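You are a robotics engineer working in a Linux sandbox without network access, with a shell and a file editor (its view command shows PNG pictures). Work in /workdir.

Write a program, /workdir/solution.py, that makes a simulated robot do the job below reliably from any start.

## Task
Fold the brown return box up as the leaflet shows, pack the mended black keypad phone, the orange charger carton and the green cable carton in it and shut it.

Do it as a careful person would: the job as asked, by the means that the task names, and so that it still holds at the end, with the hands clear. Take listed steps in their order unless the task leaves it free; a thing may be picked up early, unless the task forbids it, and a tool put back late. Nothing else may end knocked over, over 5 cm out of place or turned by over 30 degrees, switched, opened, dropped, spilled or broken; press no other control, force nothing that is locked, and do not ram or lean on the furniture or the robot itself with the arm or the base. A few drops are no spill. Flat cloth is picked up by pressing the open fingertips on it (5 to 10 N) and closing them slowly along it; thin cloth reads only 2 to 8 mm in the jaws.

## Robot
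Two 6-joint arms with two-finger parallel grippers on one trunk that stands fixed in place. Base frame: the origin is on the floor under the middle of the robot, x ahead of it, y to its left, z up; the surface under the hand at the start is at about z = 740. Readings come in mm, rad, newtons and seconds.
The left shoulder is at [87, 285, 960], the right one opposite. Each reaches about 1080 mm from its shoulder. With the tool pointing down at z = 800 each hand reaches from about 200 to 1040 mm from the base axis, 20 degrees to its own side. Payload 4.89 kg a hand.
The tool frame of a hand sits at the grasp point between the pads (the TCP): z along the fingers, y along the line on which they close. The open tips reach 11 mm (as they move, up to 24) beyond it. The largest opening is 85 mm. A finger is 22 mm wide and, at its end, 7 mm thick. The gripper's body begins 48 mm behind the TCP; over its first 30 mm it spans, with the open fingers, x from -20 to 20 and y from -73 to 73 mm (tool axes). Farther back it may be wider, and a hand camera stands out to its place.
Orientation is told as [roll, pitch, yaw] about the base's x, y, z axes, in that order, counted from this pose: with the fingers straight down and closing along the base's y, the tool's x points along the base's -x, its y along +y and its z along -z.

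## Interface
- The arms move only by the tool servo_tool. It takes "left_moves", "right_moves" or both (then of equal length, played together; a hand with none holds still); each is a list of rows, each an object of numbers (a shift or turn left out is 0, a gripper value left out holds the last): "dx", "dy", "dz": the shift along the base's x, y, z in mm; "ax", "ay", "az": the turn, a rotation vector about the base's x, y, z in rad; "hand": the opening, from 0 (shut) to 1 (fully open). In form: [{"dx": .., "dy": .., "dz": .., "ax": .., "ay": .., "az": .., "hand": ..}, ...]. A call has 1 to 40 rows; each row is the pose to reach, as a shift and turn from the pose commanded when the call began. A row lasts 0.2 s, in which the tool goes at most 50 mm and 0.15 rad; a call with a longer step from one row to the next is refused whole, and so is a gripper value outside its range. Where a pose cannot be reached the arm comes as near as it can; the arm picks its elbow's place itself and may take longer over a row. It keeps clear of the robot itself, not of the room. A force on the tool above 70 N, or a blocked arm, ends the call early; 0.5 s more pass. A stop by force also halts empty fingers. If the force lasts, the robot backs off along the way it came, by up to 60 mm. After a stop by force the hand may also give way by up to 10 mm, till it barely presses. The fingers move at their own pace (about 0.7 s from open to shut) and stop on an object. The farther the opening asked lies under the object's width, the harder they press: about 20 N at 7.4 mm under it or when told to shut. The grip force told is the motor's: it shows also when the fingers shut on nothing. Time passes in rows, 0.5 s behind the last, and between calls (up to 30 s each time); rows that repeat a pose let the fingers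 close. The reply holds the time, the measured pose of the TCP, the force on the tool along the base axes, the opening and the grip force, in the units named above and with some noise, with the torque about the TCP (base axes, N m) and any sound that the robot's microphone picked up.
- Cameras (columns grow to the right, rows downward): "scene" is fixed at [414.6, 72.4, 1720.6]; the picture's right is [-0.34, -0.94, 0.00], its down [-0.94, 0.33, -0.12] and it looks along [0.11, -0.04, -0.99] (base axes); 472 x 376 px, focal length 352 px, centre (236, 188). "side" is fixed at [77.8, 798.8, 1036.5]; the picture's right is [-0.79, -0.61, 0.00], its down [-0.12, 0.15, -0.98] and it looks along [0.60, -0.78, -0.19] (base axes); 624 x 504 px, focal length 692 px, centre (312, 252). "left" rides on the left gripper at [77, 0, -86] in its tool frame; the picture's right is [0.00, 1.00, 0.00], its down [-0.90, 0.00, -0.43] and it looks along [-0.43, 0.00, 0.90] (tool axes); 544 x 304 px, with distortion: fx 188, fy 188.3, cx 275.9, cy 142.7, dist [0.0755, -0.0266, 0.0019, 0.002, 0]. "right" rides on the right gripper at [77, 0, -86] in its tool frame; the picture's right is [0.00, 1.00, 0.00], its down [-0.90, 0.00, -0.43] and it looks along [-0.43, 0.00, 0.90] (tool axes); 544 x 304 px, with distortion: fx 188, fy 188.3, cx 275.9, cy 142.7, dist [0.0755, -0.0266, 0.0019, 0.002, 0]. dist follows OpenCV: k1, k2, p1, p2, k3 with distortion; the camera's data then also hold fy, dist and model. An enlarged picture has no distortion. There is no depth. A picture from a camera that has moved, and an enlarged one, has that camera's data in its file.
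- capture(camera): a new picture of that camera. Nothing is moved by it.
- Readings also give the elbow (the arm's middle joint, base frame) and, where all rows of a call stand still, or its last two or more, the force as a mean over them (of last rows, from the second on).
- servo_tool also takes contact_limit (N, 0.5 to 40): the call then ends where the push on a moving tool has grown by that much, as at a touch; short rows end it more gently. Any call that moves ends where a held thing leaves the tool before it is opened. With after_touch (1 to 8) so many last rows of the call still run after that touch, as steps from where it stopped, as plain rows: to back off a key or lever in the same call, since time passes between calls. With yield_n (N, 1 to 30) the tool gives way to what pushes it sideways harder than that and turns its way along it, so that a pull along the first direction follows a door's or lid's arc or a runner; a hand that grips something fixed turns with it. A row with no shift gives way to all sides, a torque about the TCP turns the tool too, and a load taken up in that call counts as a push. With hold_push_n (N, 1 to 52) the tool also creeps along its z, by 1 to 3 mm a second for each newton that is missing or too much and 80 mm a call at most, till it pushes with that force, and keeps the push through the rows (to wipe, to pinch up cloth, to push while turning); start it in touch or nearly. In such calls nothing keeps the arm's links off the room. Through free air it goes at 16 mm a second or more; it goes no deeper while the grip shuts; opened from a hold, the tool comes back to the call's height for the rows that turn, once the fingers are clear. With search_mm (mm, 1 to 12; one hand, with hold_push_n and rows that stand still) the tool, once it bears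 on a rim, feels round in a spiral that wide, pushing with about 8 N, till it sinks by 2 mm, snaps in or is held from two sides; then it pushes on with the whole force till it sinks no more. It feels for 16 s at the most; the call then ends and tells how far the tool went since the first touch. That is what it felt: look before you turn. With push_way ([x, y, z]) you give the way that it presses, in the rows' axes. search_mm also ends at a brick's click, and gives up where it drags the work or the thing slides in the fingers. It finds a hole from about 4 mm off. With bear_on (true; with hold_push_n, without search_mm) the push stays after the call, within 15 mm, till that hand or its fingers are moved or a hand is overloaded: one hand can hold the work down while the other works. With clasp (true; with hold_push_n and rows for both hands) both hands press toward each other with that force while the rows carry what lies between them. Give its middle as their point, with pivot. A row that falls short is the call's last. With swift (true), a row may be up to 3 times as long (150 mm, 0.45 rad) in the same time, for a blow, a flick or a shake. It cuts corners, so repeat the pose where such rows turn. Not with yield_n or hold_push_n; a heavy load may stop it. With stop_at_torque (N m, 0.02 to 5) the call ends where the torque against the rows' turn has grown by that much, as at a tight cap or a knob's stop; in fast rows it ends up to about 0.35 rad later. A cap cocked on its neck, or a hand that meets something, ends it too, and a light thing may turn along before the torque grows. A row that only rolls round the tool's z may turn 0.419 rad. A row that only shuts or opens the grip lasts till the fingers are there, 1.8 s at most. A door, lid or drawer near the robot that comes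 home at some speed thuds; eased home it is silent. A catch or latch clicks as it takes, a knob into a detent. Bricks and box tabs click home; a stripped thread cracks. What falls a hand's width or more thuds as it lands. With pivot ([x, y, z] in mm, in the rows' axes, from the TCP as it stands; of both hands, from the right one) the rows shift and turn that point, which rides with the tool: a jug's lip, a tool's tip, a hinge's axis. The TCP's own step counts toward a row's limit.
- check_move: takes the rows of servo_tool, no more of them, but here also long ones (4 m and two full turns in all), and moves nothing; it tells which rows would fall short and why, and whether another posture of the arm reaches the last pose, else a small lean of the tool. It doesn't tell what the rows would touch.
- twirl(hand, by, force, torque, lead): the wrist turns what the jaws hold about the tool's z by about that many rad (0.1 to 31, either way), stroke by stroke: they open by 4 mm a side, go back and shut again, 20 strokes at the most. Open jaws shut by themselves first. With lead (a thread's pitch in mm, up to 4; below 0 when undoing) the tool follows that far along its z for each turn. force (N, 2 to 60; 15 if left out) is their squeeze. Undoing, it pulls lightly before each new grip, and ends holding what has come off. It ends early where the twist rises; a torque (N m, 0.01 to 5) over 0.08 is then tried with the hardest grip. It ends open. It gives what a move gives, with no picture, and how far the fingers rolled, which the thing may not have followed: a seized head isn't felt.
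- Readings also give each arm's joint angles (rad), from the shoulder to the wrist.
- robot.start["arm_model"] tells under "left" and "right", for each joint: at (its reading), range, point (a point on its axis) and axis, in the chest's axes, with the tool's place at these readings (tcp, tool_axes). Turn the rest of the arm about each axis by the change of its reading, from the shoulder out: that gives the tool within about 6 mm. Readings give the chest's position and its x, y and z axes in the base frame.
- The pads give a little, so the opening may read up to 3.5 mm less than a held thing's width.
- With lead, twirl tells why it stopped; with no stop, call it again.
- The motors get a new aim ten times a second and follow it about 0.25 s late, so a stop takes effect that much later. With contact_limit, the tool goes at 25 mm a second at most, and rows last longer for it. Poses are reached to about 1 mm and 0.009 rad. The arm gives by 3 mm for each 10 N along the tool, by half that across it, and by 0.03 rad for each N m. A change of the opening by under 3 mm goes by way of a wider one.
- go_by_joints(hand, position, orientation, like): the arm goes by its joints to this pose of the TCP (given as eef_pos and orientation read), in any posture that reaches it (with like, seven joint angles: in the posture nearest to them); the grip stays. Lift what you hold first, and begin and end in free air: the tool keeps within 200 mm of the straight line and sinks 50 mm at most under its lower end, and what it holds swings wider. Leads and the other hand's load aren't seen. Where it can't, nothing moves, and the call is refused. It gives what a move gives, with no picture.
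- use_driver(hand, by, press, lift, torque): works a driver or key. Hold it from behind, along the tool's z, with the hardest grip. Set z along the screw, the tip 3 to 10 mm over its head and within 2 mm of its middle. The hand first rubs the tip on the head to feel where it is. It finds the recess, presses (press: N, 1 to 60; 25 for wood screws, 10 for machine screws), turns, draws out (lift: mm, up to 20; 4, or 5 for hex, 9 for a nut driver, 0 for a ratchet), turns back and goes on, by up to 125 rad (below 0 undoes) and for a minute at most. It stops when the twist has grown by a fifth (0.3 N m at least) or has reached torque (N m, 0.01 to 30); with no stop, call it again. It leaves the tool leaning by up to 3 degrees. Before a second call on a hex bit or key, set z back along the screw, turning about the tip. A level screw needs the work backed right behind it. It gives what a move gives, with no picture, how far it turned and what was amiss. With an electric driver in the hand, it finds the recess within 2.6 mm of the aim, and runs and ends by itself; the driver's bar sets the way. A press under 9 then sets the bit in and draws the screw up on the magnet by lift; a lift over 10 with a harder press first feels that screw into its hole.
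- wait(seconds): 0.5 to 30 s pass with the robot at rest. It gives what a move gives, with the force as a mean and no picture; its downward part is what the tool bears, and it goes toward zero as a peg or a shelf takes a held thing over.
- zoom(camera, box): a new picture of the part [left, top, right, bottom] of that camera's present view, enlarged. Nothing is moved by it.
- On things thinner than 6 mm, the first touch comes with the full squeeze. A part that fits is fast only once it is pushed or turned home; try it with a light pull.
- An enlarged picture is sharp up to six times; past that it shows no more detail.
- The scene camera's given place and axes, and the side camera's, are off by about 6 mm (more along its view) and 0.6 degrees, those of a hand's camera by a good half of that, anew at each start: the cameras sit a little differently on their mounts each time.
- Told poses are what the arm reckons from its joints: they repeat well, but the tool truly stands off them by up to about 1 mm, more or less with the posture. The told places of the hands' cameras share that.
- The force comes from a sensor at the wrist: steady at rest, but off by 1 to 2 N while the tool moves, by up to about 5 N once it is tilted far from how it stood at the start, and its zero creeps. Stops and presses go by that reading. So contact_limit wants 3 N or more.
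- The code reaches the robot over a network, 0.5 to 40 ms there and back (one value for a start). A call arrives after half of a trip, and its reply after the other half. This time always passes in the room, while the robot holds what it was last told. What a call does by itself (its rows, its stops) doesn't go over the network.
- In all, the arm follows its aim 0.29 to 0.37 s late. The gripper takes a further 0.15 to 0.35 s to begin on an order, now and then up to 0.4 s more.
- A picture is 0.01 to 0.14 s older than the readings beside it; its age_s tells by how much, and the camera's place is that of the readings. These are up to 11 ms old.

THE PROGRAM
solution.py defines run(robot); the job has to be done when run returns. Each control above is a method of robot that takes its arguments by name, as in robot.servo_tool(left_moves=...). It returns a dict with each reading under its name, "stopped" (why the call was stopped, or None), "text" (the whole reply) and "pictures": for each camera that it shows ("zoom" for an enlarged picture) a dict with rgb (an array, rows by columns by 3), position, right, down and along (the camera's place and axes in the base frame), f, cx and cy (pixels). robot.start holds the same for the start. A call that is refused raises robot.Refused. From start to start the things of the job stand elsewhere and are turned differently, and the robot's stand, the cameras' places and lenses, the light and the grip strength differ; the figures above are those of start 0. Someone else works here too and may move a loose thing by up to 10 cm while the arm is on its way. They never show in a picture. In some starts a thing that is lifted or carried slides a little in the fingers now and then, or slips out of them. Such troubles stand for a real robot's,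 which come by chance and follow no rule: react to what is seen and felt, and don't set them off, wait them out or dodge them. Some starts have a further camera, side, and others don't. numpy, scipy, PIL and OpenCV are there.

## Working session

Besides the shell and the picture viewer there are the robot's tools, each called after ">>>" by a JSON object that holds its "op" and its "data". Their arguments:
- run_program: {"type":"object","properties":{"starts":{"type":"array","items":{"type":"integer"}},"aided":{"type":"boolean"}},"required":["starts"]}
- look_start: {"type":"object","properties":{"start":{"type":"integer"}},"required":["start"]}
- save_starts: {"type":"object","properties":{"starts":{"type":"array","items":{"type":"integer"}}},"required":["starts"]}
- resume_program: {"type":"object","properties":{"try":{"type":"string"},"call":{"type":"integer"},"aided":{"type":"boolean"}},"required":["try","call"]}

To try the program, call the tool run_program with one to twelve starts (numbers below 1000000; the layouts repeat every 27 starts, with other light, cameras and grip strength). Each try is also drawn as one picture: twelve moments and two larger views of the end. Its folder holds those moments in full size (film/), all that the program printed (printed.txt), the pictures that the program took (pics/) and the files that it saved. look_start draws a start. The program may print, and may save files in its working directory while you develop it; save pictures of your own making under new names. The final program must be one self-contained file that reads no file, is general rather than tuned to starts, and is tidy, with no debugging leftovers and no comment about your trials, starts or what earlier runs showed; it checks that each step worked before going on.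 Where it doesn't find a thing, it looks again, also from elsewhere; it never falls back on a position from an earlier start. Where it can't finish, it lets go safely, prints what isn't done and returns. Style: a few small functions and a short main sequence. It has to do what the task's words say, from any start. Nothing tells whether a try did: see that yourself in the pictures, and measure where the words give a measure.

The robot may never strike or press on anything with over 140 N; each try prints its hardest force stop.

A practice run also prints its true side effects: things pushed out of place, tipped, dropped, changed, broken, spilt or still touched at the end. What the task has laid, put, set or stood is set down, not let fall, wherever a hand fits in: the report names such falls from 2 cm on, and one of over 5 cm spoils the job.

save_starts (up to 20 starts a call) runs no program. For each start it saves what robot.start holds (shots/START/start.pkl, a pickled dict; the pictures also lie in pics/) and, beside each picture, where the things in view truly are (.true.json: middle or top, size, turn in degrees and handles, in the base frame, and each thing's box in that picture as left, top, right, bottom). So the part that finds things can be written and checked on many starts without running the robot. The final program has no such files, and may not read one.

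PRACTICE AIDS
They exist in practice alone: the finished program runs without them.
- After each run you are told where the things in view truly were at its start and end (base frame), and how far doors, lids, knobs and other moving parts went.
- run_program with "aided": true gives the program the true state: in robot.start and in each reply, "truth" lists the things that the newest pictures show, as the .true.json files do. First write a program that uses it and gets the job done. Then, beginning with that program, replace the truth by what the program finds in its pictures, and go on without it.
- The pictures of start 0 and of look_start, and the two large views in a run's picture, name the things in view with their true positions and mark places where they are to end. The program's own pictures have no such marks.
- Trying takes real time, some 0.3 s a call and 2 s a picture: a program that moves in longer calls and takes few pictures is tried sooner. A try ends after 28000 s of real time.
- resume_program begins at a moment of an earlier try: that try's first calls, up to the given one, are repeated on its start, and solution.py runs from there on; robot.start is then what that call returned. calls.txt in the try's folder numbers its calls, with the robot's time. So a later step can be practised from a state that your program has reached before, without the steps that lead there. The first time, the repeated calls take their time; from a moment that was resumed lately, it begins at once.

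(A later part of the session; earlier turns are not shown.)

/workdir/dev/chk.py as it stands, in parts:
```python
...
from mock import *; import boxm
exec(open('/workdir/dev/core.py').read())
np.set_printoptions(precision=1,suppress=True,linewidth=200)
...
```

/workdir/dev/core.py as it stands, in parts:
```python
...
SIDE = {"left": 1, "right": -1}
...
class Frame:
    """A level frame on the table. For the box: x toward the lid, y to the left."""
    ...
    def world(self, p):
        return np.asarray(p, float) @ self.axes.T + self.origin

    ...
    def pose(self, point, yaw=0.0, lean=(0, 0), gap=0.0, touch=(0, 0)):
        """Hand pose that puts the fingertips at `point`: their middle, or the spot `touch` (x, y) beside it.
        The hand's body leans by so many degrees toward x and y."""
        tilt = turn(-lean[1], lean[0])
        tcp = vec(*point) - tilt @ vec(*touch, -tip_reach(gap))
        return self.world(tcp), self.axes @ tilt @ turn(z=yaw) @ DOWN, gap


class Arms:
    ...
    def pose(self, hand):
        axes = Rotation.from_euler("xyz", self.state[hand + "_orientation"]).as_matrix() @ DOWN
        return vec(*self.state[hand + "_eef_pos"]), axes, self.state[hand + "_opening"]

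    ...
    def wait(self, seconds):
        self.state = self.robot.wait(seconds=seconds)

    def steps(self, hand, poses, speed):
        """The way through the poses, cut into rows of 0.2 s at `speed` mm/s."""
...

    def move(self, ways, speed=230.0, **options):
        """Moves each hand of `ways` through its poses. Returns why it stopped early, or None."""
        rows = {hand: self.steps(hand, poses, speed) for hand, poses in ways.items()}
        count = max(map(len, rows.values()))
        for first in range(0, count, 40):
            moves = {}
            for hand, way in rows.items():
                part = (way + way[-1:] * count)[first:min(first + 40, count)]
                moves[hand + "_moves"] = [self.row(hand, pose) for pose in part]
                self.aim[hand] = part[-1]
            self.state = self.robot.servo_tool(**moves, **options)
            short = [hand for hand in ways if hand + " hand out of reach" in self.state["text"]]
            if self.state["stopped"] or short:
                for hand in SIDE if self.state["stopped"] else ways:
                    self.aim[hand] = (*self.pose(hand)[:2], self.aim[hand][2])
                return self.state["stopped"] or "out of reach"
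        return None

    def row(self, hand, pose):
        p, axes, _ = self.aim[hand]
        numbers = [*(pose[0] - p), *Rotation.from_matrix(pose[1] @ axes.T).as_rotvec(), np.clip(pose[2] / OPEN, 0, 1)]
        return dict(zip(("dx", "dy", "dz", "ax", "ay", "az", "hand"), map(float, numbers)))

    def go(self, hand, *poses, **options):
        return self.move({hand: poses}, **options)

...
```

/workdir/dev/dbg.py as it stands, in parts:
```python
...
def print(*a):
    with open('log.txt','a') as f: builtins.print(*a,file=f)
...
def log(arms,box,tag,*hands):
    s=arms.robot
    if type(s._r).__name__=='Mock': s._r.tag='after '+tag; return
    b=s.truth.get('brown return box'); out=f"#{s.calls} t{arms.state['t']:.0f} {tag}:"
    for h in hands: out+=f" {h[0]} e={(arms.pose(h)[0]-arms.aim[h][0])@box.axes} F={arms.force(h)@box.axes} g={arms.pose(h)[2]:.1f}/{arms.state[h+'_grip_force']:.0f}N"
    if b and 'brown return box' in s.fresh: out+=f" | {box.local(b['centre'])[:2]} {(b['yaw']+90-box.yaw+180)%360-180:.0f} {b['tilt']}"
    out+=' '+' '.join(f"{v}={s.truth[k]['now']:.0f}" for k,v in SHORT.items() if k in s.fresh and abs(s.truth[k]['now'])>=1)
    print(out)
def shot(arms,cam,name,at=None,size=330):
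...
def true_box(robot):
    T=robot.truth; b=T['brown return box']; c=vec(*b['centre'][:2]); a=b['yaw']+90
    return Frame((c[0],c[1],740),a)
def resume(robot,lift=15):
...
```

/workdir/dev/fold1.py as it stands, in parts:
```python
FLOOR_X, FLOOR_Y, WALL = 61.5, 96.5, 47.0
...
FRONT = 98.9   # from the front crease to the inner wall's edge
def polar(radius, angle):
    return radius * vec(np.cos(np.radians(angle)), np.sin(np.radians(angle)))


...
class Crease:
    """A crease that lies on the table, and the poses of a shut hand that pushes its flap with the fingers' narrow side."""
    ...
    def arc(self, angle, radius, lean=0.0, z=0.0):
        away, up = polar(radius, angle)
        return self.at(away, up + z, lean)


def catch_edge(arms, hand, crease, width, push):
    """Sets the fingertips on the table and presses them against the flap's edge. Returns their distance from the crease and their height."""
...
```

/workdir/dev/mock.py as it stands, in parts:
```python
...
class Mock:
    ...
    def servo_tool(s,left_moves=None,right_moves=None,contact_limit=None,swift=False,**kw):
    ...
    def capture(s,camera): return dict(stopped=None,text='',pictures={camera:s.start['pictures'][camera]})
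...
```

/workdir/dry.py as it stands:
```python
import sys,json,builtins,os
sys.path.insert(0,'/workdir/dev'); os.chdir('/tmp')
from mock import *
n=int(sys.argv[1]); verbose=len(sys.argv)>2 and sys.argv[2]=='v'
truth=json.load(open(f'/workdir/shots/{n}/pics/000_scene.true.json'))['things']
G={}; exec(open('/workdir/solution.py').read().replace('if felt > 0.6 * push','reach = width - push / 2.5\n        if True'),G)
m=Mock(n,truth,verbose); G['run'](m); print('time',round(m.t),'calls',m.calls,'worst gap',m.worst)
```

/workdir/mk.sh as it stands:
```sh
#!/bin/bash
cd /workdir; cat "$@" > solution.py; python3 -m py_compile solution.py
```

View /workdir/pics/m.png

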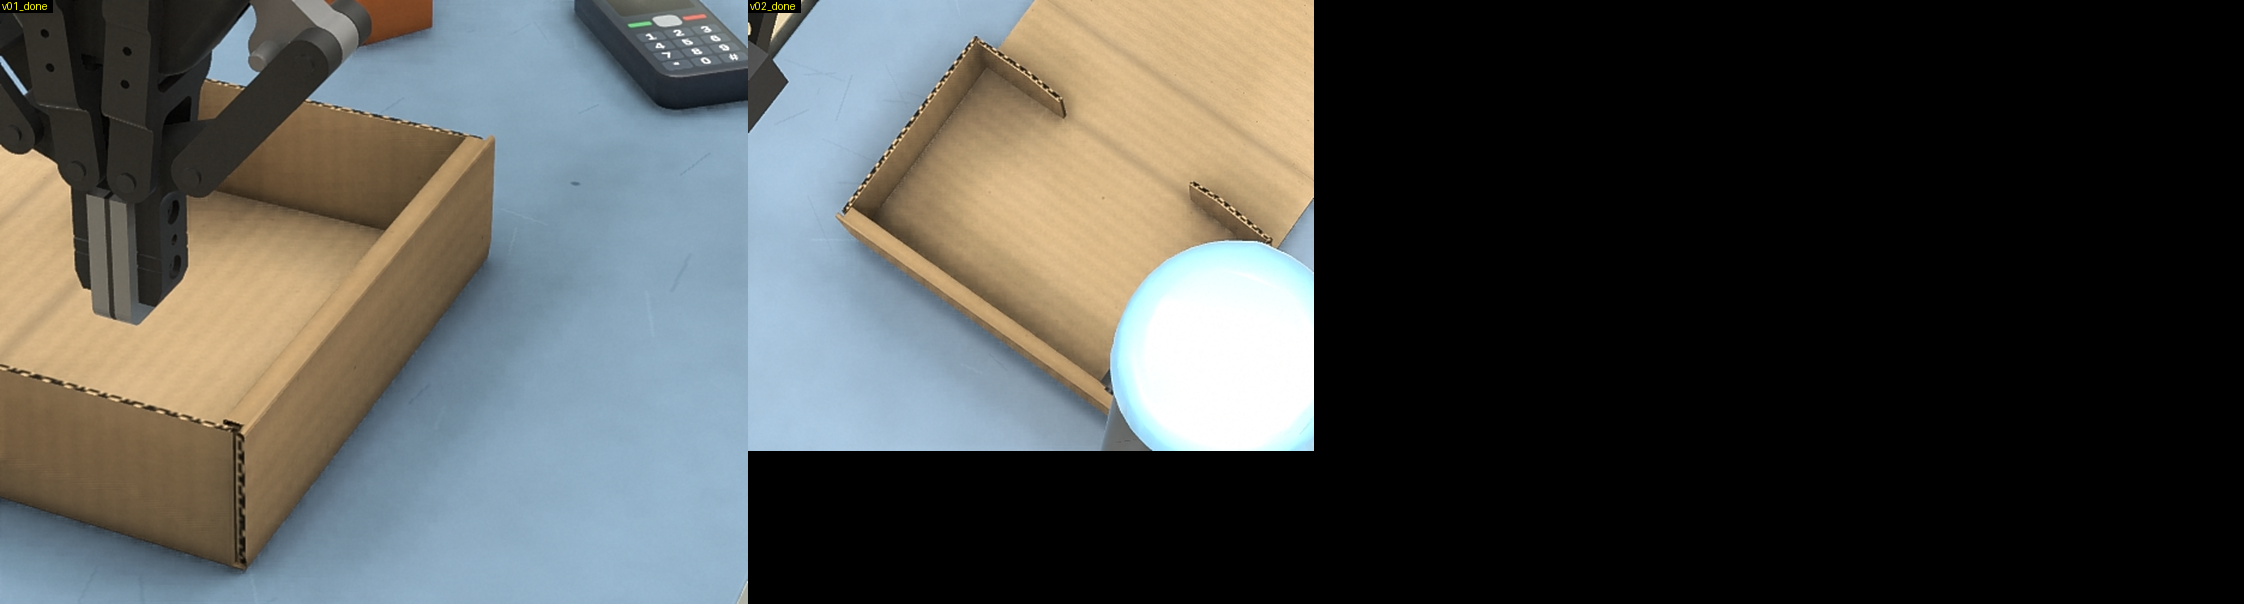

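```bash
cd /workdir
tail -3 runs/031_start24/calls.txt
python3 - <<'EOF'
s=open('/workdir/dev/core.py').read()
i=s.index('    def move(self'); j=s.index('    def row(')
s=s[:i]+'''    def move(self, ways, speed=230.0, **options):
        """Moves each hand of `ways` through its poses. Returns why it stopped early, or None."""
        rows = {hand: self.steps(hand, poses, speed) for hand, poses in ways.items()}
        count = max(map(len, rows.values()))
        for first in range(0, count, 40):
            moves = {}
            for hand, way in rows.items():
                part = (way + way[-1:] * count)[first:min(first + 40, count)]
                moves[hand + "_moves"] = [self.row(hand, pose) for pose in part]
                self.aim[hand] = part[-1]
            self.state = self.robot.servo_tool(**moves, **options)
            short = [hand for hand in ways if hand + " hand out of reach" in self.state["text"]]
            if self.state["stopped"] or short:
                for hand in SIDE if self.state["stopped"] else ways:
                    self.aim[hand] = (*self.pose(hand)[:2], self.aim[hand][2])
                return self.state["stopped"] or "out of reach"
        return None

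'''+s[j:]
open('/workdir/dev/core.py','w').write(s)
EOF
cat > dev/lid1.py <<'EOF'


LID_X, FLAP_X, WING_Y, LIP = 108.5, 221.5, 92.0, 38.5


def press(arms, hand, box, x, y, yaw, lean, start=40):
    """Holds the card down on the table with the shut fingertips."""
    at = lambda z: box.pose((x, y, z), yaw, lean)
    arms.go(hand, at(start))
    arms.go(hand, at(14), at(-5), speed=70)
    log(arms, box, 'hold', hand)


def lift_flap(arms, hand, crease, width, push, lean=20):
    """Lifts a flat flap by friction on its edge, far enough to stay off the table."""
    r, low = catch_edge(arms, hand, crease, width, push)
    arms.go(hand, *[crease.arc(a, r, lean * np.clip((a - 20) / 30, 0, 1), low) for a in range(0, 56, 5)], speed=40)
    log(arms, crease.box, 'lifted', hand)
    arms.go(hand, crease.arc(45, width + 2, lean / 2), crease.arc(30, width + 8), crease.at(width + 10, 12), crease.at(width + 10, 6), speed=100)
    log(arms, crease.box, 'let go', hand)


def fold_flap(arms, hand, crease, width, most, hold):
    """Gets under the edge of a lifted flap and folds it over, well past the upright since it springs back."""
    edge = [crease.arc(a, width - 1.5, 0, -9) for a in (25, 35, 45, 60, 75, 90)]
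    over = [crease.arc(a, width - 9, 0, 2.5) for a in np.linspace(105, most, 5)]
    arms.go(hand, *edge, speed=60)
    log(arms, crease.box, 'upright', hand)
    arms.go(hand, *over, speed=60)
    log(arms, crease.box, 'over', hand)
    if hold:
        arms.wait(hold)
    arms.go(hand, *over[-2::-1], crease.arc(80, width - 4), crease.arc(55, width + 6), crease.at(width, 90), speed=120)
    log(arms, crease.box, 'folded', hand)


def hold_lid(arms, hand, box, start=40):
    s = SIDE[hand]
    press(arms, hand, box, 175, 30 * s, -90 * s, (-10, 20 * s), start)


def raise_back(arms, box):
    flap = Crease(box, (FLAP_X, -40), (1, 0), 0)
    arms.move({'left': [box.pose((175, 30, 90), -90, (-10, 20))], 'right': [flap.at(LIP + 8, 100)]})
    hold_lid(arms, 'left', box, 20)
    lift_flap(arms, 'right', flap, LIP, 10, 10)
    arms.go('left', box.pose((175, 30, 80), -90, (-10, 20)), box.pose((-15, 25, 85), 0, (-12, 20)))
    press(arms, 'left', box, -15, 25, 0, (-12, 20))
    back = Crease(box, (FLOOR_X, -40), (1, 0), 0)
    way = [(3.8, 192), (10, 191), (20, 190), (30, 189), (45, 188), (60, 187), (75, 186), (90, 185), (100, 185), (108, 185)]
    for part in (way[:3], way[3:6], way[6:8], way[8:]):
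        arms.go('right', *[back.arc(a, r, 0, -9) for a, r in part], speed=100)
        log(arms, box, f'back {part[-1]}', 'right', 'left')
    shot(arms, 'side', 'back', box.world((80, 0, 90)), 400)
    arms.go('right', *[back.arc(a, r, 0, -9) for a, r in ((95, 185), (80, 186), (65, 188), (52, 195), (45, 215), (50, 235))], speed=200)
    log(arms, box, 'back released', 'right', 'left')
    at = lambda a, r: box.pose((FLOOR_X + polar(r, a)[0], -30, polar(r, a)[1]), 90, (-10, -20))
    arms.go('right', back.arc(65, 235), at(80, 215), at(80, 150), at(72, 113.5))
    arms.go('right', *[at(a, 113.5) for a in (60, 45, 30, 15, 6)], speed=100)
    log(arms, box, 'laid back', 'right', 'left')
    hold_lid(arms, 'right', box, 12)
    shot(arms, 'side', 'laid', box.world((80, 0, 50)), 400)


def fold_wing(arms, hand, box):
    s = SIDE[hand]
    wing = Crease(box, (178, s * WING_Y), (0, s), -90 * s)
    lift_flap(arms, hand, wing, LIP, 7)
    fold_flap(arms, hand, wing, LIP, 163, 3)


def crease_lid(arms, box):
    arms.go('left', box.pose((-15, 25, 30), 0, (-12, 20)), speed=60)
    arms.go('left', box.pose((5, 25, 130), 0, (-12, 20)), box.pose((100, 150, 130), -90))
    log(arms, box, 'tray free', 'right')
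    fold_wing(arms, 'left', box)
    shot(arms, 'side', 'wing', box.world((80, 0, 50)), 400)
    arms.go('left', box.pose((175, 50, 90), -90, (-10, 20)))
    hold_lid(arms, 'left', box)
    arms.go('right', box.pose((175, -30, 90), 90, (-10, -20)))
    fold_wing(arms, 'right', box)
    flap = Crease(box, (FLAP_X, -40), (1, 0), 0)
    arms.go('right', flap.at(LIP + 10, 90))
    arms.go('right', flap.at(LIP + 10, 6))
    fold_flap(arms, 'right', flap, LIP, 120, 0)
    shot(arms, 'side', 'flap', box.world((80, 0, 50)), 400)
    arms.move({'right': [flap.at(LIP, 140), box.pose((-10, -40, 140), 0, (0, -15))]})
    arms.go('right', box.pose((-10, -40, 50), 0, (0, -15)))
    arms.move({'left': [box.pose((175, 30, 10), -90, (-10, 20)), box.pose((165, 30, 100), -90, (-10, 20))], 'right': [box.pose((-15, -40, 5), 0, (0, -15))]}, speed=60)
    log(arms, box, 'tray down', 'right')
    arms.move({'left': [box.pose((100, 200, 150), -90)], 'right': [box.pose((-15, -40, 100), 0, (0, -15)), box.pose((0, -200, 150))]})
    log(arms, box, 'clear', 'right')
    shot(arms, 'side', 'done', box.world((80, 0, 50)), 400)
EOF
cat > dev/m3.py <<'EOF'
def run(robot):
    robot,arms,box=resume(robot)
    if type(robot._r).__name__=='Mock': box=Frame((520,68,740),0)
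    else:
        at=lambda x,z,g: box.pose((x,25,z),-90,(0,10),g)
        arms.go('left',at(-58,90,30)); arms.go('left',at(-58,20,30)); arms.go('left',at(-58,20,0))
        arms.go('left',at(-58,21,0),at(-58-55,21,0),at(-58-55,20,0),speed=100)
        arms.go('left',at(-113,20,30)); arms.go('left',at(-113,90,30))
        robot.capture(camera='left'); box=true_box(robot); print(box.origin,box.yaw)
    raise_back(arms,box)
    crease_lid(arms,box)
EOF
./mk.sh dev/core.py dev/dbg.py dev/fold1.py dev/lid1.py dev/m3.py; python3 dry.py 24; python3 -c "
import json
for n in range(27):
    d=json.load(open(f'/workdir/shots/{n}/pics/000_scene.true.json'))['things']
    print(n,[ (t['name'],t.get('centre'),t.get('yaw')) for t in d if 'leaf' in t['name']])
" | head -5
```

```text
99 156.6 s servo_tool
100 156.6 s zoom
101 156.9 s zoom
time 98 calls 57 worst gap (np.float64(26.463452862625886), 'after upright')
0 []
1 []
2 [('box folding leaflet', [849.0, 20.0, 873.0], -90.0)]
3 []
4 []
```

```bash
cd /workdir && ls && cat dev/core.py
```

```text
__pycache__
dev
dry.py
geo.py
last.sh
mk.sh
mont.py
pics
rect.py
runs
shots
solution.py
start0
import cv2
import numpy as np
from scipy.spatial.transform import Rotation

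SIDE = {"left": 1, "right": -1}
OTHER = {"left": "right", "right": "left"}
DOWN = np.diag([-1.0, 1.0, -1.0])   # the tool's axes at orientation [0, 0, 0]
OPEN = 85.0


class Failed(Exception):
    """A step could not be done."""


def vec(*xs):
    return np.array(xs, float)


def turn(x=0.0, y=0.0, z=0.0):
    """Rotation matrix of a rotation vector given in degrees."""
    return Rotation.from_rotvec([x, y, z], degrees=True).as_matrix()


def tip_reach(gap):
    """How far the fingertips stand beyond the TCP at this opening."""
    return float(np.interp(gap, [0, 20, 40, 60, 85], [24, 24, 22.3, 18.8, 11]))


class Frame:
    """A level frame on the table. For the box: x toward the lid, y to the left."""

    def __init__(self, origin, yaw):
        self.origin, self.yaw, self.axes = vec(*origin), yaw, turn(z=yaw)

    def world(self, p):
        return np.asarray(p, float) @ self.axes.T + self.origin

    def local(self, p):
        return (np.asarray(p, float) - self.origin) @ self.axes

    def pose(self, point, yaw=0.0, lean=(0, 0), gap=0.0, touch=(0, 0)):
        """Hand pose that puts the fingertips at `point`: their middle, or the spot `touch` (x, y) beside it.
        The hand's body leans by so many degrees toward x and y."""
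        tilt = turn(-lean[1], lean[0])
        tcp = vec(*point) - tilt @ vec(*touch, -tip_reach(gap))
        return self.world(tcp), self.axes @ tilt @ turn(z=yaw) @ DOWN, gap


class Arms:
    """Both arms, moved through lists of poses (position, axes, opening)."""

    def __init__(self, robot):
        self.robot, self.state = robot, robot.start
        self.aim = {hand: self.pose(hand) for hand in SIDE}

    def pose(self, hand):
        axes = Rotation.from_euler("xyz", self.state[hand + "_orientation"]).as_matrix() @ DOWN
        return vec(*self.state[hand + "_eef_pos"]), axes, self.state[hand + "_opening"]

    def force(self, hand):
        return vec(*self.state[hand + "_contact_force"])

    def wait(self, seconds):
        self.state = self.robot.wait(seconds=seconds)

    def steps(self, hand, poses, speed):
        """The way through the poses, cut into rows of 0.2 s at `speed` mm/s."""
        rows, (p, axes, _) = [], self.aim[hand]
        for q, new_axes, gap in poses:
            spin = Rotation.from_matrix(new_axes @ axes.T).as_rotvec()
            n = max(1, int(np.ceil(max(np.linalg.norm(q - p) / (0.2 * speed), np.linalg.norm(spin) / 0.14) - 0.01)))
            rows += [(p + (q - p) * i / n, Rotation.from_rotvec(spin * i / n).as_matrix() @ axes, gap)
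                     for i in range(1, n + 1)]
            p, axes = q, new_axes
        return rows

    def move(self, ways, speed=230.0, **options):
        """Moves each hand of `ways` through its poses. Returns why it stopped early, or None."""
        rows = {hand: self.steps(hand, poses, speed) for hand, poses in ways.items()}
        count = max(map(len, rows.values()))
        for first in range(0, count, 40):
            moves = {}
            for hand, way in rows.items():
                part = (way + way[-1:] * count)[first:min(first + 40, count)]
                moves[hand + "_moves"] = [self.row(hand, pose) for pose in part]
                self.aim[hand] = part[-1]
            self.state = self.robot.servo_tool(**moves, **options)
            short = [hand for hand in ways if hand + " hand out of reach" in self.state["text"]]
            if self.state["stopped"] or short:
                for hand in SIDE if self.state["stopped"] else ways:
                    self.aim[hand] = (*self.pose(hand)[:2], self.aim[hand][2])
                return self.state["stopped"] or "out of reach"
        return None

    def row(self, hand, pose):
        p, axes, _ = self.aim[hand]
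        numbers = [*(pose[0] - p), *Rotation.from_matrix(pose[1] @ axes.T).as_rotvec(), np.clip(pose[2] / OPEN, 0, 1)]
        return dict(zip(("dx", "dy", "dz", "ax", "ay", "az", "hand"), map(float, numbers)))

    def go(self, hand, *poses, **options):
        return self.move({hand: poses}, **options)

    def both(self, way, **options):
        """Moves both hands; `way` gives the poses for the left (1) and the right (-1) one."""
        return self.move({hand: way(s) for hand, s in SIDE.items()}, **options)

    def shifted(self, hand, by, gap=None):
        p, axes, old_gap = self.aim[hand]
        return p + by, axes, old_gap if gap is None else gap
```

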